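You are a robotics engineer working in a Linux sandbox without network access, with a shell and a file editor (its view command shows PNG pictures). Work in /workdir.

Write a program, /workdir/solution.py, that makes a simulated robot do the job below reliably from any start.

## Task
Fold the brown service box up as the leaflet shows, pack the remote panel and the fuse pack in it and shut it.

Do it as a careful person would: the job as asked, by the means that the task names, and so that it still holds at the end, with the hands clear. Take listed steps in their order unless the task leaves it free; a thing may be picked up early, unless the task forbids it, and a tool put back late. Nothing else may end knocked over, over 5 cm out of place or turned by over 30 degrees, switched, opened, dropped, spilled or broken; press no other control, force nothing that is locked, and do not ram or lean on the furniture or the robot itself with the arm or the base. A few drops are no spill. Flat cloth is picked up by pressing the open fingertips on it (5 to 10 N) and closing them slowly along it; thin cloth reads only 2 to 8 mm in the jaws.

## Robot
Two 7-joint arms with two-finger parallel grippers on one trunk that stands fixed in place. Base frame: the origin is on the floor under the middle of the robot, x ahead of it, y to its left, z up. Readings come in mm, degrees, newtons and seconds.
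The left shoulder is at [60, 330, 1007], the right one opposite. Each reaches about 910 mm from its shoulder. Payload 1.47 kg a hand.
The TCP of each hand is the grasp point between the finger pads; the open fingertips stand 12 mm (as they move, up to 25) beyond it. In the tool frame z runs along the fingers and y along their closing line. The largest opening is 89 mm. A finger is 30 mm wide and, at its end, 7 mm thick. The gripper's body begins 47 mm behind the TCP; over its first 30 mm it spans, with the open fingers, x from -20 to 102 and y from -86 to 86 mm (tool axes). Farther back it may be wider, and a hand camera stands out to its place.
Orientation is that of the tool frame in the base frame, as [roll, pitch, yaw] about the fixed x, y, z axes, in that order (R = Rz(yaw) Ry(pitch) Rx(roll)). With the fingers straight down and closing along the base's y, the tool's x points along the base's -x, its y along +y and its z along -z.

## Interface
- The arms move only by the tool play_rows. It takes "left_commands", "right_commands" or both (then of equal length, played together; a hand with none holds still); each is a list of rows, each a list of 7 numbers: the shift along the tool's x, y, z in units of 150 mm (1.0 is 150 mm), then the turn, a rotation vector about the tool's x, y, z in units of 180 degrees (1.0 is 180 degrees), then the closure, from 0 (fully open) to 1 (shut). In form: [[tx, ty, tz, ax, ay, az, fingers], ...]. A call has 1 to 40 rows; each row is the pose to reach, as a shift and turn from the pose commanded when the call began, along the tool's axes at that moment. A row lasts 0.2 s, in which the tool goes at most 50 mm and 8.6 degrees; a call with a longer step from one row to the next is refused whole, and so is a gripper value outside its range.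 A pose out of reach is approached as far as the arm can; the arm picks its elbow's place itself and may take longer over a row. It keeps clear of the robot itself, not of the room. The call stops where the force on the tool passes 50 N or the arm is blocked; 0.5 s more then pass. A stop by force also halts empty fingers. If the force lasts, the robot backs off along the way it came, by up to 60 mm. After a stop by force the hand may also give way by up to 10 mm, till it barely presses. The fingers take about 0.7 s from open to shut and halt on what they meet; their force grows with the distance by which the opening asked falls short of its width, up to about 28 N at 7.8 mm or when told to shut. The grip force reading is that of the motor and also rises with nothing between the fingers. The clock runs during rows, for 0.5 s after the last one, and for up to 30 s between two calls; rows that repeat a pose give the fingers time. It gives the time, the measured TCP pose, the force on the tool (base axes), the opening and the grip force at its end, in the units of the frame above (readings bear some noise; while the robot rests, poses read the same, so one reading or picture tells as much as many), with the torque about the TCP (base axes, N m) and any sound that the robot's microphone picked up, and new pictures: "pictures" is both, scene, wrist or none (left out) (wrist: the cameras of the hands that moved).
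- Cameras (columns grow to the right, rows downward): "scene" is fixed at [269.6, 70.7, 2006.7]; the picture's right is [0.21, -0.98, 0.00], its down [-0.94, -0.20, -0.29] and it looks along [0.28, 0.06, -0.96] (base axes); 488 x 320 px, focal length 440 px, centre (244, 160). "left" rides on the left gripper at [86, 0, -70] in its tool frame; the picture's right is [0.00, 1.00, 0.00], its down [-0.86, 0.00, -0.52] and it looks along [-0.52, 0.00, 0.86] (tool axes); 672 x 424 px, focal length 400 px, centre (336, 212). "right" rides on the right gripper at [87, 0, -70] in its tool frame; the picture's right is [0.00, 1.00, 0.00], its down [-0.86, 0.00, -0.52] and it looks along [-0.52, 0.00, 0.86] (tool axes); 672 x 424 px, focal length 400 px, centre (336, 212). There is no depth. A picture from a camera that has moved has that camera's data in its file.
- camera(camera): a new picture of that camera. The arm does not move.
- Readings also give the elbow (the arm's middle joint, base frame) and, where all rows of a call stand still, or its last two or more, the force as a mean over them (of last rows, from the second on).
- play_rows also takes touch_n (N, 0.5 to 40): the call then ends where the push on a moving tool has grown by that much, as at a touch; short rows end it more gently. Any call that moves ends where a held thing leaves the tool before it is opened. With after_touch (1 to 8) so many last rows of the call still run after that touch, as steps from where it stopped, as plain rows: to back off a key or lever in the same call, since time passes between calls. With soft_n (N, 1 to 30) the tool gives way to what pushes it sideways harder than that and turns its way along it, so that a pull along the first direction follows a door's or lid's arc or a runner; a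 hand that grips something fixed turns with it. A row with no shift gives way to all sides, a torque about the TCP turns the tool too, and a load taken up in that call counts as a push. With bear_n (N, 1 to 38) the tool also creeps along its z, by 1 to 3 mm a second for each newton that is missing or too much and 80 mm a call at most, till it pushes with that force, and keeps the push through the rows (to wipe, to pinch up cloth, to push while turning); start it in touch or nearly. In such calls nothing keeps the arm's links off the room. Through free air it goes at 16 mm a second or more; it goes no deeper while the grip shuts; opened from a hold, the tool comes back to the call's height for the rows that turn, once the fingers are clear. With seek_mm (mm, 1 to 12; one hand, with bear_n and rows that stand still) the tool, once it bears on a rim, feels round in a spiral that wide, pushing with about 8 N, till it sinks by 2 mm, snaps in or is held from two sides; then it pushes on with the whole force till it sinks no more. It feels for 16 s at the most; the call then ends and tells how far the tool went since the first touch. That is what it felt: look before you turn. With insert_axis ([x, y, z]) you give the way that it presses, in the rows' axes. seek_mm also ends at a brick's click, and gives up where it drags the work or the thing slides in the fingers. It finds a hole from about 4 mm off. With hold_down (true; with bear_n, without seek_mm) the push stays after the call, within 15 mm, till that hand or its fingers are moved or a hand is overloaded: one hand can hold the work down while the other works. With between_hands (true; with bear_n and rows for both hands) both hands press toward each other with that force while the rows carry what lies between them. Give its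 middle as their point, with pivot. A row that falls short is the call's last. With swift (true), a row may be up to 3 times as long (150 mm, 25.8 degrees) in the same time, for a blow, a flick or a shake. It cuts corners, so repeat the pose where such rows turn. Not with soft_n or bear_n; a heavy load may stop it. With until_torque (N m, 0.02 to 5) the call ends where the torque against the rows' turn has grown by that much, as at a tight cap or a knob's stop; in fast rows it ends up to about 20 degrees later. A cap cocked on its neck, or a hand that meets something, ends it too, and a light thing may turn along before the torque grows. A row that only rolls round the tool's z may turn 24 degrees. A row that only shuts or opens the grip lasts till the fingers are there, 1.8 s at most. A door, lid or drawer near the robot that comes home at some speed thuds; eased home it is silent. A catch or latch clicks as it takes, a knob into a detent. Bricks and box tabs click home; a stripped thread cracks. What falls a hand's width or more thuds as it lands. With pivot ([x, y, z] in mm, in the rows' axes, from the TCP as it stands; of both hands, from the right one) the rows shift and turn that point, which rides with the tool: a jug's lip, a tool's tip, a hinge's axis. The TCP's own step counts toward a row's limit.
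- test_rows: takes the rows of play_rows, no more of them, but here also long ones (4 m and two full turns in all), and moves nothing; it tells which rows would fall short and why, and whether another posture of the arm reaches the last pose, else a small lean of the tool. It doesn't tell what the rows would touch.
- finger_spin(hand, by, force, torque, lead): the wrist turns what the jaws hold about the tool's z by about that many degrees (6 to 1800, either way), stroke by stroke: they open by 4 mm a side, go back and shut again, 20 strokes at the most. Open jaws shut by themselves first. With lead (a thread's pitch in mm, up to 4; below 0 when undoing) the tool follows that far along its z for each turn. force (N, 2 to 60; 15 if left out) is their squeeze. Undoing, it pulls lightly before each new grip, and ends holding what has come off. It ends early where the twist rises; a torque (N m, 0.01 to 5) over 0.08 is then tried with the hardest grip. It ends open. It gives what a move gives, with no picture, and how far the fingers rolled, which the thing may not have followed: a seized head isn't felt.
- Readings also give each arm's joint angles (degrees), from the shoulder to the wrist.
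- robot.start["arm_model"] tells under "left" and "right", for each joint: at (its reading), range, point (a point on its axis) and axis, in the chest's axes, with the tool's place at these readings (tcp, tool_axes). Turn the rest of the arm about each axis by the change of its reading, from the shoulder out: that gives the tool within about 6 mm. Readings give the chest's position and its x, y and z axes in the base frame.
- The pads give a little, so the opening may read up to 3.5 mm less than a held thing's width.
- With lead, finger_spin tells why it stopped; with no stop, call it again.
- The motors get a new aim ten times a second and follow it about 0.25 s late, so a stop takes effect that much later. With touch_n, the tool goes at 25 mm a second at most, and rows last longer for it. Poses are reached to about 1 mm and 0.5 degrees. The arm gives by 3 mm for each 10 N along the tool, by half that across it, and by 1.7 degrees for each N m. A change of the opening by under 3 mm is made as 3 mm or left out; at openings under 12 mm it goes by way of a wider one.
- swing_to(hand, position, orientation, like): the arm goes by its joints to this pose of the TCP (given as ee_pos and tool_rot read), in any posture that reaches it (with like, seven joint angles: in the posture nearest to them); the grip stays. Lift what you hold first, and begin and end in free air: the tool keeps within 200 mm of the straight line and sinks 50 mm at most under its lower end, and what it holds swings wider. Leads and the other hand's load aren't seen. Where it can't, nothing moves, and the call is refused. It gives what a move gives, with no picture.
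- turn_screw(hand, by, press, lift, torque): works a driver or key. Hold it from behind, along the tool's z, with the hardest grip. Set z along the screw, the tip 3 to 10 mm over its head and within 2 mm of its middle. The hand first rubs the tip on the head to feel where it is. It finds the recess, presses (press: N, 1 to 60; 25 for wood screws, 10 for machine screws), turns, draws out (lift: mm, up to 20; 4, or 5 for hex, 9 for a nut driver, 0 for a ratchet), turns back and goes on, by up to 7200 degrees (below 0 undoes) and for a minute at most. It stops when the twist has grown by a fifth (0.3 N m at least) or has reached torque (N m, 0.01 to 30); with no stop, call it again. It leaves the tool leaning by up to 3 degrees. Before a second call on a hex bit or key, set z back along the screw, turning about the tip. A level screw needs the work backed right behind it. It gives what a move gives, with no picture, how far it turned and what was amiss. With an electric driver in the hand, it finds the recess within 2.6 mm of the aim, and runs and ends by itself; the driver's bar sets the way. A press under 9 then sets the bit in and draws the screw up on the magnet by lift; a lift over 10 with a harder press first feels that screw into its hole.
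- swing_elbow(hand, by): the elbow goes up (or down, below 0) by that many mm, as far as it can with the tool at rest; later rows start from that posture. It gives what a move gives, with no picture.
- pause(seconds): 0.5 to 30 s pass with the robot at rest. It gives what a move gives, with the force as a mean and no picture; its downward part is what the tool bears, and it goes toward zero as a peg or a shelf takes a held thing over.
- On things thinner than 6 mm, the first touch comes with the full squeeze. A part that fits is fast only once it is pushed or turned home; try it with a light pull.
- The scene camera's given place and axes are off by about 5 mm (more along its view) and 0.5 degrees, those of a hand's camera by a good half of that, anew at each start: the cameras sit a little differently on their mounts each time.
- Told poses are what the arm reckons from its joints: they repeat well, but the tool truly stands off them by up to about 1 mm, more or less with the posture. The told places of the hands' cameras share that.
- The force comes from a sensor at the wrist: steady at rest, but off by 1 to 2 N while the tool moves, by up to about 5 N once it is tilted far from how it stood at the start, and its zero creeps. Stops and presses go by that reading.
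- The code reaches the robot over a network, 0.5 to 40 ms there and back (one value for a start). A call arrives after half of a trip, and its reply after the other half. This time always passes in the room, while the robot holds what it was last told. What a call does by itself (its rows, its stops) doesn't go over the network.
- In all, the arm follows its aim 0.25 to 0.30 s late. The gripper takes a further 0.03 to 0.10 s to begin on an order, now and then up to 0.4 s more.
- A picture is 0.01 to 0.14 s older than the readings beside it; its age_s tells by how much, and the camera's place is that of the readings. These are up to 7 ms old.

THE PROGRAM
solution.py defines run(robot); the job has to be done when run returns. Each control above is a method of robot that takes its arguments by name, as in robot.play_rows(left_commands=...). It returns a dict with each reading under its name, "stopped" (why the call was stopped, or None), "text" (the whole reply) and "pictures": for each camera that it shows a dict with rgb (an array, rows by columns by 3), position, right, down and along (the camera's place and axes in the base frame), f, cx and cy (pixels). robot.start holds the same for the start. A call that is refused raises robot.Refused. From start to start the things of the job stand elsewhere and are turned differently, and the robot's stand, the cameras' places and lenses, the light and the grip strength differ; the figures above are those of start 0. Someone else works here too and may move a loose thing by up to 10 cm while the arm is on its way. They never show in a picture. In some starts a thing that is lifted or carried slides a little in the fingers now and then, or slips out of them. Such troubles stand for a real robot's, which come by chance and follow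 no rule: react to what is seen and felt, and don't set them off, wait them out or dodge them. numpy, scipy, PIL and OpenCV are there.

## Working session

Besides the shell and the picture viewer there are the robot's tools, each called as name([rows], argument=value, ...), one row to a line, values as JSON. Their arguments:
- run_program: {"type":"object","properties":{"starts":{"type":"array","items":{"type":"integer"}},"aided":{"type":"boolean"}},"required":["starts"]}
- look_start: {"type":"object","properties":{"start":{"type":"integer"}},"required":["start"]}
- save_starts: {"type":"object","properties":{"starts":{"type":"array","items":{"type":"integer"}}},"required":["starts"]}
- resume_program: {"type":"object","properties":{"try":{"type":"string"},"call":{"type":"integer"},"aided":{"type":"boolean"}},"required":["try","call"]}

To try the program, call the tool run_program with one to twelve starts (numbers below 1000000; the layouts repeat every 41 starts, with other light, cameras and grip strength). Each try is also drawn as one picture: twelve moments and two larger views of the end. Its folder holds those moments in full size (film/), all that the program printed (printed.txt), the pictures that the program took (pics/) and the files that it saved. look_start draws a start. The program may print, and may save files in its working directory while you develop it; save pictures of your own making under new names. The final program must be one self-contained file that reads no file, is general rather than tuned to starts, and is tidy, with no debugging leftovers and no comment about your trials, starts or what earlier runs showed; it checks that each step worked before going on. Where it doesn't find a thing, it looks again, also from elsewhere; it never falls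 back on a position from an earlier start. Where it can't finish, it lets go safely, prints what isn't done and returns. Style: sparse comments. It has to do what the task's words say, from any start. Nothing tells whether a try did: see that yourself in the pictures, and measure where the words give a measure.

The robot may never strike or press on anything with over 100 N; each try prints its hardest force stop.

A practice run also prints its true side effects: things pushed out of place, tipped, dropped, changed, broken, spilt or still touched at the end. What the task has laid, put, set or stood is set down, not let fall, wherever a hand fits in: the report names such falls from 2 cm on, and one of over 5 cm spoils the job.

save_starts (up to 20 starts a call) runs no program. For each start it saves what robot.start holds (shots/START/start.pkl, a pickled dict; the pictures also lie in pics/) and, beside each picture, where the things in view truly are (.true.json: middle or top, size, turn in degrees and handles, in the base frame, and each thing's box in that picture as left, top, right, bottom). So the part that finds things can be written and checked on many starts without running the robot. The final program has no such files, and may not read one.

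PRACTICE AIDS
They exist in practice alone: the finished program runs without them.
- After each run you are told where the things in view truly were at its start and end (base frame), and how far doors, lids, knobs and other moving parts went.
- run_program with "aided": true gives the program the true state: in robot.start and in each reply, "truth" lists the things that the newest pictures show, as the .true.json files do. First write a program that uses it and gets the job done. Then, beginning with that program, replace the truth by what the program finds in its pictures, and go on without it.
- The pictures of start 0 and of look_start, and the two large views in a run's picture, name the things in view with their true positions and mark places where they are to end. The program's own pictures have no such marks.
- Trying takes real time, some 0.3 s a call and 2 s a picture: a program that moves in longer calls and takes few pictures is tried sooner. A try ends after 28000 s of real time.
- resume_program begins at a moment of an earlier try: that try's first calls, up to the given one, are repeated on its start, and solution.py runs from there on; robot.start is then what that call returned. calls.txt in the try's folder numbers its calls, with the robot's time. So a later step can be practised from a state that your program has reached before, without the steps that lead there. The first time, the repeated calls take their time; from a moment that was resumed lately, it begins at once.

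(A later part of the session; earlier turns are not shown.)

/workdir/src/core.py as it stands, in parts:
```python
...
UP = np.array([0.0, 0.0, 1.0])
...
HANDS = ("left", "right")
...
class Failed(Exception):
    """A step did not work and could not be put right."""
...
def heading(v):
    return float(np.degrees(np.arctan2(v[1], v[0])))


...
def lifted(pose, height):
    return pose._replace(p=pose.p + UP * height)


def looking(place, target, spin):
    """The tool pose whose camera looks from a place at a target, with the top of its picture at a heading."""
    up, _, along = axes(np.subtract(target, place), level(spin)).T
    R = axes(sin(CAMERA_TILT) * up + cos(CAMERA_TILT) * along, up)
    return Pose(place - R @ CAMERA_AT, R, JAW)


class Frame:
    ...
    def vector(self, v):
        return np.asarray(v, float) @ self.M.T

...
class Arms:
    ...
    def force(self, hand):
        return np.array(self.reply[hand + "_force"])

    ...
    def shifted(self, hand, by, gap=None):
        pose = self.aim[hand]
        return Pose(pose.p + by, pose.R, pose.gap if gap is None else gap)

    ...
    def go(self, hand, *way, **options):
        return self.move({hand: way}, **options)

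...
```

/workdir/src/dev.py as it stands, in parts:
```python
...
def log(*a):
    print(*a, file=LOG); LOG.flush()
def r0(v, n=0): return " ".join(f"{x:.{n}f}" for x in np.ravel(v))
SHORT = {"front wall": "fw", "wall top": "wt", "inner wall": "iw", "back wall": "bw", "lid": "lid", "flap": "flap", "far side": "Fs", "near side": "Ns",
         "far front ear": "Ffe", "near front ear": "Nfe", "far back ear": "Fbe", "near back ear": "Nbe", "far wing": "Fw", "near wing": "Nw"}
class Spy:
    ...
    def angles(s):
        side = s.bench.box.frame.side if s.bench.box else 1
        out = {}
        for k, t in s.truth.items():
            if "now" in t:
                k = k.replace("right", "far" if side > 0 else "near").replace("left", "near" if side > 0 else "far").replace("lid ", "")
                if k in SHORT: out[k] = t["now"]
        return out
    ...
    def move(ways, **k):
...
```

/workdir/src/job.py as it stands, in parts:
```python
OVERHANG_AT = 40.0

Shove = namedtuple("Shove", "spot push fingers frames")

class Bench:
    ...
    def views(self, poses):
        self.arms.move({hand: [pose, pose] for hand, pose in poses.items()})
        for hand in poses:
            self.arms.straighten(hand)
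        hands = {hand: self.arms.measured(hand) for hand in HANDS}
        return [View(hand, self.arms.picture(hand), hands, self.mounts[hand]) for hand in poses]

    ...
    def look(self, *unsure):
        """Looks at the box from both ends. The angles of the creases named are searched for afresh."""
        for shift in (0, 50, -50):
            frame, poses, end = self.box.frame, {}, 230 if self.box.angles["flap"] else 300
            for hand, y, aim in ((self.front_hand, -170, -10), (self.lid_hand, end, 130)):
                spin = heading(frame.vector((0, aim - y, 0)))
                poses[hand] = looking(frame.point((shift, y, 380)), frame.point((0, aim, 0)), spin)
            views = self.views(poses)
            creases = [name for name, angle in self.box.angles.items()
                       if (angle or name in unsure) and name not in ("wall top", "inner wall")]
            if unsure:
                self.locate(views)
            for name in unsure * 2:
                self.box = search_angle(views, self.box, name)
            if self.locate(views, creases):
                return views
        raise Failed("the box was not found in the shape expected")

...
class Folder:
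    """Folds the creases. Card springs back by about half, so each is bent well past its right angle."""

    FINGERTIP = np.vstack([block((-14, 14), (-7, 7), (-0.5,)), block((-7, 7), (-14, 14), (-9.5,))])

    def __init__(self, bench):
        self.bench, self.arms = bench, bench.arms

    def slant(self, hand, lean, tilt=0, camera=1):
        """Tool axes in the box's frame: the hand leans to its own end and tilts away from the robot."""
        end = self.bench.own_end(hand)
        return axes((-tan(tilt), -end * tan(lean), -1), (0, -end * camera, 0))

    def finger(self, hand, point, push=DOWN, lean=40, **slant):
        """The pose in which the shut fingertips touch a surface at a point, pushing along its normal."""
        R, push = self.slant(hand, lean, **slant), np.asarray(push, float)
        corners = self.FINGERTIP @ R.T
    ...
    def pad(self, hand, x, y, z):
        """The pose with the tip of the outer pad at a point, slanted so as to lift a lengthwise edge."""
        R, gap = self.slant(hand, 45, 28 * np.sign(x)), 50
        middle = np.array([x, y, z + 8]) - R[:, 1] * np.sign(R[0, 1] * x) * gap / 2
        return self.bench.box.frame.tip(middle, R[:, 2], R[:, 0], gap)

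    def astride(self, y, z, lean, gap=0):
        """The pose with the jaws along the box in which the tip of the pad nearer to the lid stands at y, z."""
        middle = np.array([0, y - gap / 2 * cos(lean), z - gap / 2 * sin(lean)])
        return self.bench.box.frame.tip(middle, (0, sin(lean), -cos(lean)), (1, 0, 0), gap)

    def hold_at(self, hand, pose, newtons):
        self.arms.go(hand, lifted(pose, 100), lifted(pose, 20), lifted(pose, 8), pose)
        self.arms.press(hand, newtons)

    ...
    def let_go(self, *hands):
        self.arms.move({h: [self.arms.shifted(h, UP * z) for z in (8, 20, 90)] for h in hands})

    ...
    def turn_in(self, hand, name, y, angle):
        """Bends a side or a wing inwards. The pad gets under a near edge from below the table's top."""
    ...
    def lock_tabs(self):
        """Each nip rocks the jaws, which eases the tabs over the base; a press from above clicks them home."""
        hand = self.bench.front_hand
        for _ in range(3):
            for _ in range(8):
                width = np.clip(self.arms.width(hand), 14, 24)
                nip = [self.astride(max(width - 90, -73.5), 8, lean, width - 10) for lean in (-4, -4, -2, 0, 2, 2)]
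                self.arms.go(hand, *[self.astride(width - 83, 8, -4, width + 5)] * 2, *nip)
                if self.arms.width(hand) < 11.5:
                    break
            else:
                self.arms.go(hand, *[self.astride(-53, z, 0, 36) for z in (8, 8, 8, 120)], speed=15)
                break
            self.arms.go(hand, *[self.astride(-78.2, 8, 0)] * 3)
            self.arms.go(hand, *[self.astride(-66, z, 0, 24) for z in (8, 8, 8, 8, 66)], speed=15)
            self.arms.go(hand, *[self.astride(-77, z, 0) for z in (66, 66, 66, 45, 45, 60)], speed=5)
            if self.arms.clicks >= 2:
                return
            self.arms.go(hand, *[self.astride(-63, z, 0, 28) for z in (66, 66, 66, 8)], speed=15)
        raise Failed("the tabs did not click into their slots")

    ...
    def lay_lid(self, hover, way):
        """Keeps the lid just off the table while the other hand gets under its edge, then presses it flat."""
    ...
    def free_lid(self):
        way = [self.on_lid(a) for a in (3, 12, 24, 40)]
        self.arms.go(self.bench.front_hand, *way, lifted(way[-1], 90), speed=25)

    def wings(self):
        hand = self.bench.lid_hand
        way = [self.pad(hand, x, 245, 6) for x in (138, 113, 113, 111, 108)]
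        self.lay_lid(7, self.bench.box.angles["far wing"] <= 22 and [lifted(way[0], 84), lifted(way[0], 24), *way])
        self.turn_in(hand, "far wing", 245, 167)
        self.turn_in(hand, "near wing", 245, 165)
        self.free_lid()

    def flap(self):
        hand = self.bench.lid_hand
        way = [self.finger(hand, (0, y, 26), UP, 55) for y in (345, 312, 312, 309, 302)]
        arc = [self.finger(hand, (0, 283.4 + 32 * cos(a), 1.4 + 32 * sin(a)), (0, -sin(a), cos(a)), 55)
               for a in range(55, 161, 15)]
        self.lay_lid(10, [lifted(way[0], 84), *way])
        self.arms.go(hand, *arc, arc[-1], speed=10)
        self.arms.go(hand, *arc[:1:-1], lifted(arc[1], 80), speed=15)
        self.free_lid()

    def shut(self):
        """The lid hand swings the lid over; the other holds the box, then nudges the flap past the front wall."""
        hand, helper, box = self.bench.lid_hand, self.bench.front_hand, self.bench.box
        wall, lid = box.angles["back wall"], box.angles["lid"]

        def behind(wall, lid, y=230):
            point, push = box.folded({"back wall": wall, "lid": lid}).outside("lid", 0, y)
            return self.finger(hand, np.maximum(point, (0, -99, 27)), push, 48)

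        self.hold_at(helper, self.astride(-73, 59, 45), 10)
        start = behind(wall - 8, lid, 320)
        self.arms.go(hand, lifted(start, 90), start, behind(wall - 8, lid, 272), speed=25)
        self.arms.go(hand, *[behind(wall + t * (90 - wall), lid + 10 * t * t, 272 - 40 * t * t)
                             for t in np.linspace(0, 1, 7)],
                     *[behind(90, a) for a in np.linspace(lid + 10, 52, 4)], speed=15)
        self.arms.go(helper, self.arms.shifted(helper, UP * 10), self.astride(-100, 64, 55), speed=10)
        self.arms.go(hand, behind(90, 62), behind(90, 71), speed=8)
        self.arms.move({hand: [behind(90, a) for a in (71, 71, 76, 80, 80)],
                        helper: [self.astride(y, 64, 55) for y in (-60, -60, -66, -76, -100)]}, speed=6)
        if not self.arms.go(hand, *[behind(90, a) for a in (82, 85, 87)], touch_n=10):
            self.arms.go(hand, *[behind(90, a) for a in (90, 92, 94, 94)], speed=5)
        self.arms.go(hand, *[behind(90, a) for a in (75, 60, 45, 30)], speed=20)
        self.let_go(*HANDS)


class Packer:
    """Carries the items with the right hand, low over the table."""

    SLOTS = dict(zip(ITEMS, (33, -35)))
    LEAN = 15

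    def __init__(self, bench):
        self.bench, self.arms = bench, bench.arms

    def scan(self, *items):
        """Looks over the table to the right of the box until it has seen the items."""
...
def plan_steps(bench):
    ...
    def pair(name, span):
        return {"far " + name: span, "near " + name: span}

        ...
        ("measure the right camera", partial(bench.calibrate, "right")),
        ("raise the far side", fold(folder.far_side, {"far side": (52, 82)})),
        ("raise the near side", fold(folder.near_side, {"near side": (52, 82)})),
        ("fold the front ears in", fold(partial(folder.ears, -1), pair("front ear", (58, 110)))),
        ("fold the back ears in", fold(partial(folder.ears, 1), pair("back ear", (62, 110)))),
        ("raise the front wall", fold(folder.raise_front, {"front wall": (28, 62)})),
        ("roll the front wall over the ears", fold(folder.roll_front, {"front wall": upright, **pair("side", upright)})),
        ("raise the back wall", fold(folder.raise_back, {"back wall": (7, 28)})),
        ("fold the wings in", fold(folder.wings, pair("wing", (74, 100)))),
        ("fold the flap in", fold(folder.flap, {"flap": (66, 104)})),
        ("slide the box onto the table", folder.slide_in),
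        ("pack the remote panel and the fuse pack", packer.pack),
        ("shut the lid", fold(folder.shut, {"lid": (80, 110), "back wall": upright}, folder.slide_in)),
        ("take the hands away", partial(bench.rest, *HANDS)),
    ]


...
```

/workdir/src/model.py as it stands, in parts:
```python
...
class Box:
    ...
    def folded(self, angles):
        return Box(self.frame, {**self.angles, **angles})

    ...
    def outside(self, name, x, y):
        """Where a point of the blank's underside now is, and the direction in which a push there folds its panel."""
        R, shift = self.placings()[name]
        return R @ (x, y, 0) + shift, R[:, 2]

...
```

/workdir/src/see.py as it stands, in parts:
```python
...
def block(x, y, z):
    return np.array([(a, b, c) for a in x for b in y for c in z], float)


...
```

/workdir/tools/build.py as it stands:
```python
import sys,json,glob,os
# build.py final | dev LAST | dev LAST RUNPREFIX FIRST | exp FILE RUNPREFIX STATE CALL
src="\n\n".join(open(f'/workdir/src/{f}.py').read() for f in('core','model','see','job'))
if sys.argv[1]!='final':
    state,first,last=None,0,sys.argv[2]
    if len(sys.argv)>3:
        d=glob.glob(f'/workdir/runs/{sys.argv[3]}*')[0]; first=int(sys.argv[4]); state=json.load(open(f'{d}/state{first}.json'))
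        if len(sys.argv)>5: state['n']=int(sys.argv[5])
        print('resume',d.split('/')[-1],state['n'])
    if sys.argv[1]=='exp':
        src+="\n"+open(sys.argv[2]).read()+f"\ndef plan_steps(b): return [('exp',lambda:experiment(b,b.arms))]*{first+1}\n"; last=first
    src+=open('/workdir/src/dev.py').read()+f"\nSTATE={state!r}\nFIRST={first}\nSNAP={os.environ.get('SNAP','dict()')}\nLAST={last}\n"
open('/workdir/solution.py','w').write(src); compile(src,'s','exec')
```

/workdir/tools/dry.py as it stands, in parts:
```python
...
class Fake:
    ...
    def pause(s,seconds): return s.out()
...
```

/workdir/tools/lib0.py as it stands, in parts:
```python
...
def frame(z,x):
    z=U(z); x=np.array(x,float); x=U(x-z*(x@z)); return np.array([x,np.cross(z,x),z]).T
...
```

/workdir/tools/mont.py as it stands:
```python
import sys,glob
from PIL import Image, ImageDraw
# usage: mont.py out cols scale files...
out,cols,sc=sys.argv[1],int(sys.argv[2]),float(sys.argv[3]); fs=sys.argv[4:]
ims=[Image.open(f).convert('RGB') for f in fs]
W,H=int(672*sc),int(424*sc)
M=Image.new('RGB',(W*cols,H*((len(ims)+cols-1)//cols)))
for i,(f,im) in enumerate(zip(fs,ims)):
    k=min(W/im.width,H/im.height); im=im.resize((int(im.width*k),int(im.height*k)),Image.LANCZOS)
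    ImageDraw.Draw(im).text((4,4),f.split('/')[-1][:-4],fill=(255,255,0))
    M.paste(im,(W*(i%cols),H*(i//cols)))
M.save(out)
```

```bash
cd /workdir; sed -i 's/| cut -c1-170/| sed -E "s\/ (Ffe|Nfe|Fbe|Nbe)=[0-9]+\\\/[0-9]+\/\/g" | cut -c1-170/' tools/lg; tools/lg 036 13 13;  tools/lg 036 16 | head -32
```

```text
== 13 fold the flap in (call 187)
188 lay_lid r(6 187 25) g0 wt=81 Fw=86 Nw=89 fw=90 iw=98 Nfe=90 Ffe=90 Ns=89 Fs=89 bw=16 Fbe=84 Nbe=84 tilt=5 
189 lay_lid l(-1 347 15) g0 
190 lay_lid l(-1 314 14) g0 
191 lay_lid l(-1 305 13) g0 F(0 4 -1) r(7 189 10) g0 F(-8 -6 19) flap=55 lid=2 tilt=16 
192 lay_lid r(7 190 8) g0 F(-8 -6 23) flap=65 lid=0 
193 flap l(-1 244 25) g0 flap=162 
194 flap l(-1 301 100) g0 flap=84 
195 free_lid r(5 166 153) g0 tilt=0 
  LOOK 197 True q=0.96 at 500.7 -25.6 -1.3 err -1.3 0.4 -0.3  fw=91/90 bw=15/16 flap=82/84 Fs=86/89 Fw=82/86 Ns=87/89 Nw=84/89
== 16 shut the lid (call 250)
253 shut l(-1 275 17) g0 
254 shut l(-0 -4 122) g0 lid=51 bw=90 
255 shut r(-0 -101 63) g0 Nbe=90 
256 shut l(0 -22 95) g0 Fw=87 lid=70 
257 shut l(1 -26 80) g0 r(-1 -100 62) g0 flap=96 lid=80 
258 shut l(1 -27 67) g0 flap=93 lid=87 
259 shut l(1 -28 58) g0 F(-2 2 6) flap=88 lid=92 
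260 shut l(0 42 129) g0 flap=84 Fw=86 lid=58 bw=69 Fbe=88 Nbe=88 
261 let_go l(0 41 218) g0 r(0 -100 152) g0 lid=50 
  LOOK 263 True q=0.97 at 547.7 -27.9 -2.4 err -1.3 1.1 -0.4  fw=89/90 bw=53/51 lid=48/50 flap=85/84 Fs=86/89 Fw=82/86 Ns=87/89 Nw=85/89
267 shut l(-0 118 167) g0 
268 shut l(13 10 156) g0 F(-2 4 2) wt=85 Nw=87 lid=60 iw=94 bw=66 Fbe=105 Nbe=107 tilt=5 stopped in row 15 (left hand): the force on the tool passed its limit at 68 N (th
269 withdraw l(12 47 298) g0 lid=51 bw=51 Fbe=87 Nbe=86 tilt=0 
270 withdraw r(2 -115 200) g0 
  LOOK 272 True q=0.89 at 555.1 -33.7 -6.1 err -0.9 1.3 -0.1  fw=89/89 bw=53/51 lid=49/51 flap=84/84 Fs=86/89 Fw=81/85 Ns=87/89 Nw=83/86
276 shut l(0 116 164) g0 
277 shut l(6 14 160) g0 F(-1 3 2) lid=60 bw=65 Fbe=97 Nbe=100 tilt=6 stopped in row 13 (left hand): the force on the tool passed its limit at 65 N (the readings are from 
278 withdraw l(5 51 301) g0 lid=50 bw=51 Fbe=87 Nbe=87 tilt=0 
279 withdraw r(-2 -114 198) g0 
  LOOK 281 True q=0.93 at 556.4 -33.7 -6.5 err -0.6 1.3 -0.5  fw=89/89 bw=53/51 lid=48/50 flap=85/84 Fs=86/89 Fw=80/85 Ns=87/90 Nw=83/87
285 shut l(-0 117 165) g0 
286 shut l(10 8 156) g0 F(-2 2 2) wt=89 lid=59 iw=90 bw=66 Fbe=101 Nbe=102 tilt=3 stopped in row 14 (left hand): the force on the tool passed its limit at 63 N (the readi
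287 withdraw l(10 48 297) g0 lid=51 bw=52 Fbe=87 Nbe=87 tilt=0 
288 withdraw r(1 -114 199) g0 
  LOOK 290 True q=0.91 at 562.2 -44.4 -10.0 err -0.8 1.6 -0.0  fw=88/89 bw=53/52 lid=49/51 flap=85/84 Fs=85/89 Fw=80/84 Ns=88/90 Nw=83/87
Traceback (most recent call last):
  File "solution.py", line 1482, in run
    step()
    ~~~~^^
  File "solution.py", line 1020, in fold
    raise Failed(trouble or ", ".join(wrong))
```

```bash
cd /workdir && tools/lg 030 | tail -32 | cut -c1-140; python3 tools/mont.py /tmp/m.png 1 1 $(ls runs/014_start0/pics/*left.png | sed -n 2p)
```

```text
  LOOK 253 True q=0.98 at 475.0 17.6 5.7 err 0.0 -0.4 -0.3 fw=86/89 wt=103/84 iw=85/95 bw=14/14 flap=82/86 Fs=87/89 Fw=79/82 Ns=86/89 Nw=87/
== 13 shut the lid (call 254)
255 hold r(24 -67 62) g0 
256 hold r(25 -67 61) g0 F(-3 -2 12) 
257 shut l(-65 312 109) g0 
259 shut l(-66 312 -12) g0 
261 shut l(-66 277 -11) g0 
263 shut l(-67 273 39) g0 
265 shut l(-66 257 86) g0 
267 shut l(-56 223 127) g0 lid=2 
269 shut l(-40 175 152) g0 lid=4 
271 shut l(-25 124 155) g0 lid=6 bw=75 
273 shut l(-25 75 142) g0 lid=9 bw=90 Nbe=90 
275 shut l(-24 50 131) g0 lid=24 
277 shut l(-25 21 124) g0 lid=39 tilt=2 
279 shut l(-25 -7 117) g0 lid=54 Fw=87 tilt=0 
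281 shut r(22 -67 66) g0 
283 shut r(25 -108 67) g0 
285 shut l(-24 -14 108) g0 lid=61 
287 shut l(-24 -21 93) g0 lid=70 
289 shut r(25 -70 67) g0 flap=116 
291 shut l(-24 -23 88) g0 F(-1 2 4) lid=74 flap=124 
293 shut l(-24 -23 85) g0 F(-2 4 6) lid=76 tilt=3 
295 shut r(25 -108 67) g0 flap=97 tilt=0 
297 shut l(-25 -25 76) g0 lid=81 
299 shut l(-25 -26 71) g0 lid=84 flap=95 
301 shut l(-24 -27 66) g0 lid=87 flap=93 
303 shut l(-24 -27 62) g0 lid=90 flap=90 
305 shut l(-24 -27 58) g0 F(-1 0 3) lid=92 flap=88 
307 shut l(-24 -27 58) g0 F(-3 2 9) 
  LOOK 311 True q=0.97 at 480.3 17.7 9.8 err 1.3 -1.3 -0.2 fw=87/89 wt=107/84 iw=80/95 bw=88/90 lid=104/92 flap=90/88 Fs=90/89 Fw=90/88 Ns=8
== 14 END (call 312)ls: cannot access 'runs/014_start0/pics/*left.png': No such file or directory
Traceback (most recent call last):
AttributeError: '_idat' object has no attribute 'fileno'

During handling of the above exception, another exception occurred:

Traceback (most recent call last):
  File "/workdir/tools/mont.py", line 12, in <module>
    M.save(out)
    ~~~~~~^^^^^
ValueError: cannot write empty image
```

```bash
cd /workdir
cat > /tmp/e1.py <<'E'
def experiment(b, arms):
    h = b.lid_hand
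    for dz in (0, -6, -6, -6, -6, 12, 10, 3, 3, 3, 3, 3, 5, 5, 5, 5):
        arms.go(h, *[arms.shifted(h, UP * dz)] * 5, speed=5)
        t = arms.robot.angles()
        log("   ", r0(arms.force(h), 1), {SHORT[k]: t[k] for k in ("lid", "back wall", "flap", "far wing", "near wing")})
E
python3 tools/build.py exp /tmp/e1.py 036 16 259
```

```text
resume 036_start0 259
```

resume_program(try="036_start0", call=259, aided=true)

```text
start 0: the program ran to its end; ended at 633 s after 16 calls; force stops 0; side effects: none; picture: runs/037_start0/film.png
truly, at the start (base frame, mm): brown service box middle [672.0, 291.0, 741.0], turned -3.0 degrees; remote panel middle [628.0, -204.0, 751.0], turned -92.0 degrees; brown service box inside top [672.0, 293.0, 743.0], turned -3.0 degrees; fuse pack middle [709.0, -59.0, 752.0], turned 168.0 degrees
truly, at the end (base frame, mm): brown service box middle [549.0, -29.0, 741.0], turned -2.0 degrees; brown service box inside top [549.0, -28.0, 743.0], turned -2.0 degrees; brown service box wall top middle [546.0, -108.0, 791.0], turned to 80.8 degrees (shut 90.0, open 0.0); brown service box lid middle [549.0, -22.0, 793.0], turned to 91.1 degrees (shut 90.0, open 0.0); brown service box front wall middle [546.0, -111.0, 766.0], turned to 89.5 degrees (shut 90.0, open 0.0); brown service box lid flap middle [546.0, -99.0, 775.0], turned to 88.3 degrees (shut 90.0, open 0.0); brown service box inner wall middle [546.0, -104.0, 767.0], turned to 98.3 degrees (shut 90.0, open 0.0); brown service box left front ear middle [493.0, -106.0, 766.0], turned to 89.6 degrees (shut 90.0, open 0.0); brown service box right front ear middle [598.0, -110.0, 766.0], turned to 89.6 degrees (shut 90.0, open 0.0); brown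 service box left lid wing middle [472.0, -23.0, 774.0], turned to 88.6 degrees (shut 90.0, open 0.0); brown service box right lid wing middle [627.0, -29.0, 774.0], turned to 87.8 degrees (shut 90.0, open 0.0); brown service box left side middle [467.0, -26.0, 766.0], turned to 89.5 degrees (shut 90.0, open 0.0); brown service box right side middle [631.0, -33.0, 766.0], turned to 89.5 degrees (shut 90.0, open 0.0); brown service box back wall middle [552.0, 53.0, 766.0], turned to 87.3 degrees (shut 90.0, open 0.0); brown service box left back ear middle [498.0, 51.0, 766.0], turned to 89.4 degrees (shut 90.0, open 0.0); brown service box right back ear middle [606.0, 47.0, 766.0], turned to 89.4 degrees (shut 90.0, open 0.0)
truly, parts that move: brown service box lid flap turns from 90 (shut) to 0 (open) degrees: 0 at the start, 0 to 161.5 on the way, 88.3 at the end; brown service box wall top turns from 90 (shut) to 0 (open) degrees: 80.8 at the start, 80.8 to 80.8 on the way, 80.8 at the end; brown service box right lid wing turns from 90 (shut) to 0 (open) degrees: 85.5 at the start, 85.5 to 87.9 on the way, 87.8 at the end; brown service box left lid wing turns from 90 (shut) to 0 (open) degrees: 88.7 at the start, 88.6 to 88.7 on the way, 88.6 at the end; brown service box lid turns from 90 (shut) to 0 (open) degrees: -0.4 at the start, -1.2 to 92.3 on the way, 91.1 at the end; brown service box front wall turns from 90 (shut) to 0 (open) degrees: 89.5 at the start, 89.5 to 89.5 on the way, 89.5 at the end; brown service box inner wall turns from 90 (shut) to 0 (open) degrees: 98.3 at the start, 98.3 to 98.3 on the way, 98.3 at the end; brown service box left front ear turns from 90 (shut) to 0 (open) degrees: 89.6 at the start, 89.6 to 89.8 on the way, 89.6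 at the end
```

```bash
cd /workdir; tools/lg 037 | sed -E "s/experiment //; s/ g0.*(heard.*)/ \1/; s/ g0 .*//" | paste - - | tr -d "'{}" | cut -c1-140
```

```text
== 16 exp (call 259)	260 l(1 -28 58)
    -2.2 2.0 5.5 lid: 92.0, bw: 90.5, flap: 88.4, Fw: 87.9, Nw: 88.6	261 l(1 -28 58)
    -6.4 5.2 15.2 lid: 92.0, bw: 90.5, flap: 88.4, Fw: 87.9, Nw: 88.6	262 l(1 -28 58)
    -9.6 7.9 23.9 lid: 91.9, bw: 90.6, flap: 88.4, Fw: 87.9, Nw: 88.6	263 l(1 -28 58)
    -12.2 9.4 33.3 lid: 91.9, bw: 90.6, flap: 88.4, Fw: 87.9, Nw: 88.6	264 l(1 -28 58)
    -16.4 13.0 43.9 lid: 91.9, bw: 90.6, flap: 88.5, Fw: 87.9, Nw: 88.6	265 l(1 -28 58)
    -8.3 6.7 24.8 lid: 92.0, bw: 90.6, flap: 88.4, Fw: 87.9, Nw: 88.6	266 l(1 -28 58)
    -1.0 1.1 7.7 lid: 92.0, bw: 90.5, flap: 88.4, Fw: 87.9, Nw: 88.6	267 l(1 -28 58)
    1.0 -0.2 2.7 lid: 92.3, bw: 90.2, flap: 88.1, Fw: 87.9, Nw: 88.6	268 l(0 -27 60)
    -0.5 0.9 -0.6 lid: 92.3, bw: 89.6, flap: 87.9, Fw: 87.8, Nw: 88.6	269 l(0 -27 62)
    0.1 0.6 -0.5 lid: 92.0, bw: 88.3, flap: 87.8, Fw: 87.8, Nw: 88.6	270 l(0 -27 65)
    -0.4 0.6 -0.1 lid: 91.1, bw: 87.3, flap: 88.3, Fw: 87.8, Nw: 88.6	271 l(-0 -27 68)
    -0.4 0.6 -0.8 lid: 91.1, bw: 87.3, flap: 88.3, Fw: 87.8, Nw: 88.6	272 l(0 -27 73)
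    -0.4 0.5 -0.8 lid: 91.1, bw: 87.3, flap: 88.3, Fw: 87.8, Nw: 88.6	273 l(0 -27 78)
    -0.4 0.7 -0.8 lid: 91.1, bw: 87.3, flap: 88.3, Fw: 87.8, Nw: 88.6	274 l(0 -28 83)
    -0.4 0.7 -0.8 lid: 91.1, bw: 87.3, flap: 88.3, Fw: 87.8, Nw: 88.6	275 l(0 -28 88)
    -0.4 0.6 -0.8 lid: 91.1, bw: 87.3, flap: 88.3, Fw: 87.8, Nw: 88.6	== 17 END (call 275)
```

```bash
cd /workdir && cat > /tmp/e1.py <<'E'
def experiment(b, arms):
    h = b.lid_hand
    def tell():
        t = arms.robot.angles()
        log("   ", r0(arms.force(h), 1), {SHORT[k]: t[k] for k in ("lid", "back wall", "flap", "far wing", "near wing")})
    for dz in (4, 3, 3, 3, 3, 3, 0, -13, -6, 19, 0, -13, -12, 25, 0):
        if dz: arms.go(h, *[arms.shifted(h, UP * dz)] * 3, speed=25)
        else: arms.reply = arms.robot.pause(seconds=30)
        tell()
E
python3 tools/build.py exp /tmp/e1.py 036 16 259
```

```text
resume 036_start0 259
```

resume_program(try="036_start0", call=259, aided=true)

```text
start 0: the program ran to its end; ended at 608 s after 1 calls; force stops 0; side effects: service box lid is still touched; picture: runs/038_start0/film.png
truly, at the start (base frame, mm): brown service box middle [672.0, 291.0, 741.0], turned -3.0 degrees; remote panel middle [628.0, -204.0, 751.0], turned -92.0 degrees; brown service box inside top [672.0, 293.0, 743.0], turned -3.0 degrees; fuse pack middle [709.0, -59.0, 752.0], turned 168.0 degrees
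truly, at the end (base frame, mm): brown service box middle [549.0, -29.0, 741.0], turned -2.0 degrees; brown service box lid middle [549.0, -24.0, 788.0], turned to 91.9 degrees (shut 90.0, open 0.0); brown service box wall top middle [546.0, -108.0, 791.0], turned to 80.8 degrees (shut 90.0, open 0.0); brown service box front wall middle [545.0, -111.0, 766.0], turned to 89.5 degrees (shut 90.0, open 0.0); brown service box inner wall middle [546.0, -104.0, 767.0], turned to 98.3 degrees (shut 90.0, open 0.0); brown service box lid flap middle [546.0, -100.0, 765.0], turned to 88.4 degrees (shut 90.0, open 0.0); brown service box left lid wing middle [471.0, -24.0, 769.0], turned to 88.6 degrees (shut 90.0, open 0.0); brown service box right lid wing middle [626.0, -30.0, 769.0], turned to 87.8 degrees (shut 90.0, open 0.0); brown service box left side middle [467.0, -26.0, 766.0], turned to 89.4 degrees (shut 90.0, open 0.0); brown service box right side middle [630.0, -32.0, 766.0], turned to 89.4 degrees (shut 90.0, open 0.0)
truly, parts that move: brown service box lid turns from 90 (shut) to 0 (open) degrees: 92 at the start, 91.9 to 92 on the way, 91.9 at the end; brown service box wall top turns from 90 (shut) to 0 (open) degrees: 80.8 at the start, 80.8 to 80.8 on the way, 80.8 at the end; brown service box front wall turns from 90 (shut) to 0 (open) degrees: 89.5 at the start, 89.5 to 89.5 on the way, 89.5 at the end; brown service box inner wall turns from 90 (shut) to 0 (open) degrees: 98.3 at the start, 98.3 to 98.3 on the way, 98.3 at the end; brown service box lid flap turns from 90 (shut) to 0 (open) degrees: 88.4 at the start, 88.4 to 88.4 on the way, 88.4 at the end; brown service box left lid wing turns from 90 (shut) to 0 (open) degrees: 88.6 at the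 start, 88.6 to 88.6 on the way, 88.6 at the end; brown service box right lid wing turns from 90 (shut) to 0 (open) degrees: 87.9 at the start, 87.8 to 87.9 on the way, 87.8 at the end; brown service box left side turns from 90 (shut) to 0 (open) degrees: 89.4 at the start, 89.4 to 89.4 on the way, 89.4 at the end
FAILED exp 'back wall'
```

```bash
cd /workdir; tools/lg 038 | tail -n +2 | sed -E "s/experiment //; s/ g0.*(heard.*)/ \1/; s/ g0 .*//" | paste - - | tr -d "'{}" | cut -c1-140
```

```text
260 l(1 -28 59)	p()
    ~~~~^^	  File "solution.py", line 1406, in <lambda>
    def plan_steps(b): return [(exp,lambda:experiment(b,b.arms))]*17	                                             ~~~~~~~~~~^^^^^^^^^^
  File "solution.py", line 1404, in experiment	    tell()
    ~~~~^^	  File "solution.py", line 1400, in tell
    log("   ", r0(arms.force(h), 1), SHORT[k]: t[k] for k in ("lid", "back wall", "flap", "far wing", "near wing"))	                        
KeyError: back wall	
```

```bash
cd /workdir && sed -i 's/t\[k\] for k/t.get(k) for k/; s/^    h = b.lid_hand/    h = b.lid_hand; arms.picture("left"); arms.picture("scene")/' /tmp/e1.py && python3 tools/build.py exp /tmp/e1.py 036 16 259
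```

```text
resume 036_start0 259
```

resume_program(try="036_start0", call=259, aided=true)

```text
start 0: the program ran to its end; ended at 712 s after 17 calls; force stops 0; side effects: none; picture: runs/039_start0/film.png
truly, at the start (base frame, mm): brown service box middle [672.0, 291.0, 741.0], turned -3.0 degrees; remote panel middle [628.0, -204.0, 751.0], turned -92.0 degrees; brown service box inside top [672.0, 293.0, 743.0], turned -3.0 degrees; fuse pack middle [709.0, -59.0, 752.0], turned 168.0 degrees
truly, at the end (base frame, mm): brown service box middle [549.0, -29.0, 741.0], turned -2.0 degrees; brown service box lid middle [549.0, -21.0, 799.0], turned to 86.9 degrees (shut 90.0, open 0.0); brown service box wall top middle [546.0, -108.0, 791.0], turned to 80.8 degrees (shut 90.0, open 0.0); brown service box lid flap middle [546.0, -99.0, 787.0], turned to 90.8 degrees (shut 90.0, open 0.0); brown service box front wall middle [545.0, -111.0, 766.0], turned to 89.5 degrees (shut 90.0, open 0.0); brown service box inner wall middle [546.0, -104.0, 767.0], turned to 98.2 degrees (shut 90.0, open 0.0); brown service box left lid wing middle [471.0, -23.0, 780.0], turned to 88.3 degrees (shut 90.0, open 0.0); brown service box right lid wing middle [626.0, -29.0, 780.0], turned to 87.8 degrees (shut 90.0, open 0.0); brown service box left side middle [467.0, -26.0, 766.0], turned to 89.6 degrees (shut 90.0, open 0.0); brown service box right side middle [630.0, -32.0, 766.0], turned to 89.6 degrees (shut 90.0, open 0.0)
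truly, parts that move: brown service box lid turns from 90 (shut) to 0 (open) degrees: 92 at the start, 86.9 to 94.1 on the way, 86.9 at the end; brown service box wall top turns from 90 (shut) to 0 (open) degrees: 80.8 at the start, 80.8 to 80.8 on the way, 80.8 at the end; brown service box front wall turns from 90 (shut) to 0 (open) degrees: 89.5 at the start, 89.5 to 89.5 on the way, 89.5 at the end; brown service box inner wall turns from 90 (shut) to 0 (open) degrees: 98.3 at the start, 98.2 to 98.3 on the way, 98.2 at the end; brown service box lid flap turns from 90 (shut) to 0 (open) degrees: 88.4 at the start, 85.8 to 90.8 on the way, 90.8 at the end; brown service box left lid wing turns from 90 (shut) to 0 (open) degrees: 88.6 at the start, 88.3 to 88.6 on the way, 88.3 at the end; brown service box right lid wing turns from 90 (shut) to 0 (open) degrees: 87.9 at the start, 87.8 to 87.9 on the way, 87.8 at the end; brown service box left side turns from 90 (shut) to 0 (open) degrees: 89.4 at the start, 89.4 to 89.6 on the way, 89.6 at the end
```

```bash
cd /workdir; tools/lg 039 | tail -n +2 | sed -E "s/experiment //; s/ g0.*(heard.*)/ \1/; s/ g0 .*//" | paste - - | tr -d "'{}" | cut -c1-140
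```

```text
262 l(1 -28 59)	    -0.2 0.6 -0.4 lid: 91.9, bw: None, flap: 88.4, Fw: 87.8, Nw: 88.6
263 l(0 -28 63)	    -0.3 0.9 -0.5 lid: 91.5, bw: None, flap: 88.4, Fw: 87.8, Nw: 88.6
264 l(1 -28 65)	    -0.3 0.9 -0.6 lid: 91.1, bw: None, flap: 88.4, Fw: 87.8, Nw: 88.6
265 l(0 -28 68)	    -0.2 0.5 -1.0 lid: 91.0, bw: None, flap: 88.4, Fw: 87.8, Nw: 88.6
266 l(1 -28 71)	    -0.2 0.4 -1.1 lid: 91.0, bw: None, flap: 88.4, Fw: 87.8, Nw: 88.6
267 l(0 -27 74)	    -0.6 0.5 -0.9 lid: 91.0, bw: None, flap: 88.4, Fw: 87.8, Nw: 88.6
268 	    -0.5 0.8 -0.7 lid: 91.0, bw: None, flap: 88.4, Fw: 87.8, Nw: 88.6
269 l(1 -27 61)	    -0.3 0.4 -0.1 lid: 93.2, bw: None, flap: 86.5, Fw: 87.8, Nw: 88.6
270 l(1 -28 58)	    -2.3 1.4 4.9 lid: 94.1, bw: None, flap: 85.8, Fw: 87.9, Nw: 88.6
271 l(0 -27 74)	    0.0 0.8 -1.0 lid: 87.1, bw: None, flap: 90.7, Fw: 87.8, Nw: 88.6
272 	    0.0 0.8 -0.9 lid: 87.1, bw: None, flap: 90.7, Fw: 87.8, Nw: 88.6
273 l(0 -27 61)	    -0.6 0.7 -0.9 lid: 93.4, bw: None, flap: 86.3, Fw: 87.8, Nw: 88.4
274 l(1 -30 58)	    -4.7 2.2 12.8 lid: 92.0, bw: None, flap: 88.6, Fw: 87.9, Nw: 88.4
275 l(-0 -27 74)	    -0.3 0.9 -0.8 lid: 86.9, bw: None, flap: 90.8, Fw: 87.8, Nw: 88.3
276 	    -0.4 0.8 -0.9 lid: 86.9, bw: None, flap: 90.8, Fw: 87.8, Nw: 88.3
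== 17 END (call 276)	
```

```bash
cd /workdir && python3 - <<'E'
p='src/job.py'; s=open(p).read()
old=s[s.index('    def shut(self):'):s.index('\n\nclass Packer')]
s=s.replace(old,'''    def shut(self):
        """One hand swings the lid over; the other holds the box, then nudges the flap past the front wall."""
        hand, helper, box = self.bench.lid_hand, self.bench.front_hand, self.bench.box
        wall, lid = box.angles["back wall"], box.angles["lid"]

        def behind(wall, lid, y=230):
            point, push = box.folded({"back wall": wall, "lid": lid}).outside("lid", 0, y)
            return self.finger(hand, np.maximum(point, (0, -99, 27)), push, 48)

        def ease(*way):
            if self.arms.go(hand, *way, touch_n=12):
                raise Failed("the lid catches on something")

        if wall + lid > 168:
            self.arms.go(hand, lifted(behind(90, 70), 90), behind(90, 70))
        else:
            self.hold_at(helper, self.astride(-74, 59, 55), 10)
            first, last = (272, 230) if lid < 25 else (150, 150)
            start = behind(wall - 8, lid, 320) if lid < 25 else behind(wall - 25, lid, first)
            self.arms.go(hand, lifted(start, 120), start, behind(wall - 8, lid, first), speed=25)
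            self.arms.go(hand, *[behind(a, lid, first) for a in np.linspace(wall, max(wall, 55), 4)], speed=15)
            ease(*[behind(55 + 35 * t, lid + 8 * t, first + t * (last - first)) for t in (0.33, 0.67, 1)],
                 *[behind(90, a) for a in np.linspace(lid + 8, max(lid + 8, 52), 4)])
            self.arms.go(helper, self.arms.shifted(helper, UP * 10), self.astride(-108, 74, 55), speed=10)
            ease(behind(90, 63), behind(90, 71))
            nudge = [self.astride(y, z, 55) for y, z in ((-80, 73), (-61, 66), (-66, 64), (-76, 64), (-100, 64))]
            self.arms.move({hand: [behind(90, a) for a in (71, 71, 76, 80)], helper: nudge}, speed=6)
        ease(*[behind(90, a) for a in (82, 85, 87)])
        self.arms.go(hand, *[behind(90, a) for a in (90, 92, 94.5, 94.5)], speed=5)
        # Only friction holds the lid, so it must not be let spring.
        self.arms.go(hand, behind(90, 85), speed=0.7)
        self.let_go(*HANDS)
''')
s=s.replace('for a in range(55, 161, 15)]','for a in np.linspace(55, 137, 7)]').replace('{"flap": (66, 104)}','{"flap": (58, 84)}')
s=s.replace('''{"lid": (80, 110), "back wall": upright}''','''{"lid": (86, 102), "back wall": upright}''')
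old=s[s.index('        way = [self.pad(hand, x, 245, 6) for x in (138'):s.index('    def flap(self):')]
s=s.replace(old,'''        way = [self.pad(hand, x, 245, 6) for x in (138, 113, 113, 111, 108)]
        self.lay_lid(7, angles["far wing"] <= 22 and [lifted(way[0], 84), lifted(way[0], 24), *way])
        for name in self.wing_bend:
            if angles[name] < WING_SPAN[0]:
                self.wing_bend[name] += 6 * (angles[name] > 65)
                self.turn_in(hand, name, 245, self.wing_bend[name])
        self.free_lid()

''')
s=s.replace('''    def wings(self):
        hand = self.bench.lid_hand
''','''    def wings(self):
        """The wings must end nearly square, to pass inside the sides and yet rub on them."""
        hand, angles = self.bench.lid_hand, self.bench.box.angles
''')
s=s.replace('pair("wing", (74, 100))','pair("wing", WING_SPAN)').replace('OVERHANG_AT = 40.0\n','OVERHANG_AT = 40.0\nWING_SPAN = (78.5, 95.0)\n')
s=s.replace('''block((-7, 7), (-14, 14), (-9.5,))])

    def __init__(self, bench):
        self.bench, self.arms = bench, bench.arms
''','''block((-7, 7), (-14, 14), (-9.5,))])

    def __init__(self, bench):
        self.bench, self.arms = bench, bench.arms
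        self.wing_bend = {"far wing": 167, "near wing": 158}
''')
old=s[s.index('        for shift in (0, 50, -50):\n            frame, poses, end'):s.index('            views = self.views(poses)\n            creases')]
s=s.replace(old,'''        frame, poses = self.box.frame, {}
        end = 230 if self.box.angles["flap"] else 300
        aside = 150 * np.sign(490 - frame.origin[0]) * (self.box.angles["lid"] > 60)
        for shift in (0, 50, -50):
            for hand, y, aim in ((self.front_hand, -170, -10), (self.lid_hand, end, 40 if aside else 130)):
                spin = heading(frame.vector((0, aim - y, 0)))
                poses[hand] = looking(frame.point((aside + shift, y, 380)), frame.point((0, aim, 0)), spin)
''')
open(p,'w').write(s)
E
cat tools/dry.py | head -60; python3 tools/dry.py | tail -12; python3 tools/build.py dev 99 034 12
```

```text
import sys
for _f in ('core','model','see','job'): exec(compile(open(f'/workdir/src/{_f}.py').read(),f'/workdir/src/{_f}.py','exec'))
import pickle,collections
from scipy.spatial import cKDTree
def cloud(p):
    h,t=p.gap/2,tip_length(p.gap); g=lambda x,y,z:block(*[np.linspace(a,b,max(2,int(abs(b-a)/14))) for a,b in(x,y,z)])
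    c=[g((-13,13),(s*h,s*(h+7)),(t-41,t-.5)) for s in(1,-1)]+[g((-14,14),(s*h,s*(h+48)),(t-72,t-55)) for s in(1,-1)]+[g((-20,38),(-60,60),(-150,-47)),g((64,102),(-21,21),(-100,-59)),g((-60,40),(-35,35),(-140,-100))]
    return p.p+np.vstack(c)@p.R.T
class Fake:
    class Refused(Exception): pass
    def __init__(s):
        s.start=pickle.load(open('/workdir/shots/0/start.pkl','rb')); s.r=dict(s.start,stopped=None,text='click'); s.n=0; s.w=collections.defaultdict(lambda:[0,999,999]); s.t=0
        s.p={h:Pose(np.array(s.r[h+'_ee_pos']),Rotation.from_euler('xyz',s.r[h+'_tool_rot'],degrees=True).as_matrix(),89) for h in HANDS}
    def out(s):
        for h,p in s.p.items(): s.r.update({h+'_ee_pos':p.p,h+'_tool_rot':Rotation.from_matrix(p.R).as_euler('xyz',degrees=True),h+'_grip_width':p.gap})
        s.n+=1; return dict(s.r)
    def swing_to(s,hand,position,orientation,like): s.p[hand]=Pose(np.array(position),Rotation.from_euler('xyz',orientation,degrees=True).as_matrix(),s.p[hand].gap); return s.out()
    def pause(s,seconds): return s.out()
    def play_rows(s,**k):
        p0=dict(s.p); rows={h:k[h+'_commands'] for h in HANDS if h+'_commands' in k}
        for i in range(len(list(rows.values())[0])):
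            w=s.w[s.step]; s.t+=.2
            for h in rows:
                r=np.array(rows[h][i]); q=Pose(p0[h].p+p0[h].R@r[:3]*150,p0[h].R@turn(r[3:6]*np.pi),89*(1-r[6]))
                assert np.linalg.norm(q.p-s.p[h].p)<=50 and np.degrees(np.linalg.norm(rotvec(q.R.T@s.p[h].R)))<=8.6,'step'
                s.p[h]=q; w[0]=max(w[0],(lambda d:np.hypot(np.hypot(*d[:2])-76,d[2]-246))((q.p-b.arms.chain[h].shoulder)@q.R))
            c=[cloud(p) for p in s.p.values()]; d=cKDTree(c[0]).query(c[1])[0].min(); d<min(15,w[1]) and EX>400 and print('close',s.step,round(d),[np.round(b.box.frame.local(p.p)).tolist() for p in s.p.values()]); w[1]=min(w[1],d); c=np.vstack(c); c=c[c[:,0]>EX]
            if len(c): w[2]=min(w[2],c[:,2].min()-740)
        return s.out()
for EX,yaw in ((490,4),(325,183)):
    f=Fake(); b=Bench(f); W={ITEMS[0]:Frame((EX+100,-100),20),ITEMS[1]:Frame((EX+230,-150),-40)}
    b.views=lambda poses,b=b:(b.arms.move({h:[p] for h,p in poses.items()}),[None]*len(poses))[1]
    find_edge=lambda v:Frame((EX,0),0); search_box=lambda *a:Box(Frame((EX+120,300),yaw)); fit_box=lambda v,box,*a,**k:(box,1); search_angle=lambda v,box,*a:box
    find_item=lambda v,i,*a:W[i]; clearance=lambda *a,**k:(lambda p:np.full(len(np.reshape(p,(-1,3))),99.))
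    if 'S0' not in dir(): S0,D0=Shifter.shove,Packer.carry
    def sh(s,x): S0(s,x); b.box=Box(x.frames[-1],b.box.angles)
    def sd(s,i,g,p,a): D0(s,i,g,p,a); W[i]=Frame(p,a)
    Shifter.shove,Packer.carry,Packer.holds=sh,sd,lambda s,i:True
    try: exec(open('/workdir/tools/dry_extra.py').read())
    except FileNotFoundError: pass
    for i,(name,step) in enumerate(plan_steps(b)): f.step=i; step()
    print(EX,f.n,'calls',round(f.t),'s  step:reach/hands/table',' '.join(f'{k}:{w[0]:.0f}/{w[1]:.0f}/{w[2]:.0f}' for k,w in f.w.items()))
490 175 calls 366 s  step:reach/hands/table 0:500/375/412 1:575/413/-4 2:499/700/265 3:624/278/-2 4:489/399/270 5:623/47/3 6:457/53/4 7:563/54/4 8:623/54/4 9:505/110/4 10:449/422/252 11:528/27/4 12:613/17/-7 13:490/37/-7 14:485/168/19 15:561/316/-1 16:512/40/11 17:388/379/278
325 173 calls 350 s  step:reach/hands/table 0:500/375/359 1:425/413/-4 2:439/580/268 3:484/390/-2 4:527/300/267 5:462/47/3 6:323/53/4 7:407/54/4 8:477/54/4 9:379/110/4 10:311/422/252 11:408/27/4 12:452/17/-7 13:369/37/-7 14:343/177/19 15:473/271/-1 16:494/40/11 17:491/379/245
resume 034_start0 172
```

resume_program(try="034_start0", call=172, aided=true)

```text
start 0: the program ran to its end; ended at 701 s after 100 calls; force stops 0; side effects: none; picture: runs/040_start0/film.png
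truly, at the start (base frame, mm): brown service box middle [672.0, 291.0, 741.0], turned -3.0 degrees; remote panel middle [628.0, -204.0, 751.0], turned -92.0 degrees; brown service box inside top [672.0, 293.0, 743.0], turned -3.0 degrees; fuse pack middle [709.0, -59.0, 752.0], turned 168.0 degrees
truly, at the end (base frame, mm): brown service box inside top [546.0, -27.0, 743.0], turned -2.0 degrees; brown service box wall top middle [543.0, -107.0, 791.0], turned to 80.8 degrees (shut 90.0, open 0.0); brown service box front wall middle [543.0, -110.0, 766.0], turned to 89.5 degrees (shut 90.0, open 0.0); brown service box inner wall middle [543.0, -103.0, 767.0], turned to 98.3 degrees (shut 90.0, open 0.0); brown service box lid flap middle [543.0, -99.0, 764.0], turned to 84.9 degrees (shut 90.0, open 0.0); brown service box left back ear middle [495.0, 52.0, 766.0], turned to 89.7 degrees (shut 90.0, open 0.0); brown service box left side middle [465.0, -25.0, 766.0], turned to 89.7 degrees (shut 90.0, open 0.0); brown service box left lid wing middle [469.0, -21.0, 768.0], turned to 87.9 degrees (shut 90.0, open 0.0); brown service box back wall middle [549.0, 54.0, 766.0], turned to 87.6 degrees (shut 90.0, open 0.0); brown service box lid middle [546.0, -22.0, 787.0], turned to 94.9 degrees (shut 90.0, open 0.0); brown service box right side middle [628.0, -32.0, 766.0], turned to 89.7 degrees (shut 90.0, open 0.0)
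truly, parts that move: brown service box inner wall turns from 90 (shut) to 0 (open) degrees: 1.4 at the start, 1.4 to 110.4 on the way, 98.3 at the end; brown service box wall top turns from 90 (shut) to 0 (open) degrees: 1.4 at the start, 1.4 to 94.3 on the way, 80.8 at the end; brown service box left front ear turns from 90 (shut) to 0 (open) degrees: 83.5 at the start, 83.5 to 89.8 on the way, 89.6 at the end; brown service box right front ear turns from 90 (shut) to 0 (open) degrees: 82.7 at the start, 82.7 to 89.8 on the way, 89.6 at the end; brown service box front wall turns from 90 (shut) to 0 (open) degrees: 41.5 at the start, 39.4 to 90.3 on the way, 89.5 at the end; brown service box lid flap turns from 90 (shut) to 0 (open) degrees: -0 at the start, -0 to 135.9 on the way, 84.9 at the end; brown service box lid turns from 90 (shut) to 0 (open) degrees: 0 at the start, -2.7 to 94.9 on the way, 94.9 at the end; brown service box left lid wing turns from 90 (shut) to 0 (open) degrees: 0 at the start, 0 to 163.6 on the way, 87.9 at the end
```

```bash
cd /workdir; tools/lg 040 12 13 | grep -v lay_lid;  tools/lg 040 16 | head -32
```

```text
== 12 fold the wings in (call 172)
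178 turn_in l(25 244 32) g50 F(1 1 3) Fw=166 
179 turn_in l(65 306 116) g50 Fw=87 
180 turn_in l(-93 244 3) g50 F(-6 2 -1) 
181 turn_in l(-25 244 35) g50 F(-3 -1 2) Nw=164 
182 turn_in l(-66 304 120) g50 Nw=85 
183 free_lid r(6 165 154) g0 bw=15 tilt=0 
  LOOK 186 True q=0.95 at 501.3 -24.5 -1.3 err -0.7 1.5 -0.3  fw=88/90 bw=15/15 Fs=87/89 Fw=84/87 Ns=86/89 Nw=81/85
== 13 fold the flap in (call 187)
193 flap l(1 254 35) g0 F(-0 4 -0) flap=136 
194 flap l(-0 303 100) g0 flap=70 
195 free_lid r(5 166 154) g0 tilt=0 
  LOOK 197 True q=0.98 at 500.9 -24.5 -1.5 err -1.1 0.5 -0.5  fw=89/90 bw=15/15 flap=68/70 Fs=87/89 Fw=84/87 Ns=86/89 Nw=82/85
== 16 shut the lid (call 250)
253 shut l(1 272 16) g0 
254 shut l(-1 202 146) g0 lid=3 Nbe=86 
255 ease l(-1 -2 122) g0 lid=50 bw=90 
256 shut r(-1 -109 73) g0 Fbe=90 Nbe=90 
257 ease l(-1 -21 95) g0 lid=70 Nw=87 
258 shut l(-1 -25 80) g0 r(-0 -101 63) g0 flap=92 lid=84 bw=87 
259 ease l(-0 -26 69) g0 flap=90 lid=89 
260 shut l(-0 -27 58) g0 F(-2 0 5) flap=86 lid=94 
261 shut l(-1 -26 71) g0 
  LOOK 265 True q=0.96 at 544.9 -28.8 -2.5 err -1.1 0.2 -0.5  fw=91/90 bw=86/88 lid=89/95 flap=66/85 Fs=87/90 Fw=85/88 Ns=88/90 Nw=81/88
== 17 take the hands away (call 266)
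== 18 END (call 267)
268 run 
269 run 
  LOOK 271 True q=0.97 at 544.7 -29.0 -2.6 err -1.3 0.0 -0.6  fw=91/90 bw=86/88 lid=90/95 flap=66/85 Fs=87/90 Fw=86/88 Ns=88/90 Nw=81/88
```

```bash
cd /workdir && python3 - <<'E'
p='src/job.py'; s=open(p).read()
s=s.replace('''        self.arms.go(hand, *[behind(90, a) for a in (90, 92, 94.5, 94.5)], speed=5)
''','''        self.arms.go(hand, behind(91, 89), *[behind(93, 89.5)] * 2, speed=5)
''').replace("self.arms.go(hand, behind(90, 85), speed=0.7)","self.arms.go(hand, behind(92, 84), speed=0.7)")
s=s.replace("[self.astride(-77, z, 0) for z in (66, 66, 66, 45, 45, 60)]","[self.astride(-76, z, 0) for z in (66, 66, 66, 39, 39, 60)]")
open(p,'w').write(s)
E
python3 tools/build.py dev 99; python3 -c "
from PIL import Image
im=Image.open('/workdir/runs/040_start0/film.png'); print(im.size); im.resize((im.width*2//3,im.height*2//3)).save('/tmp/m.png')"
```

```text
(1280, 1000)
```

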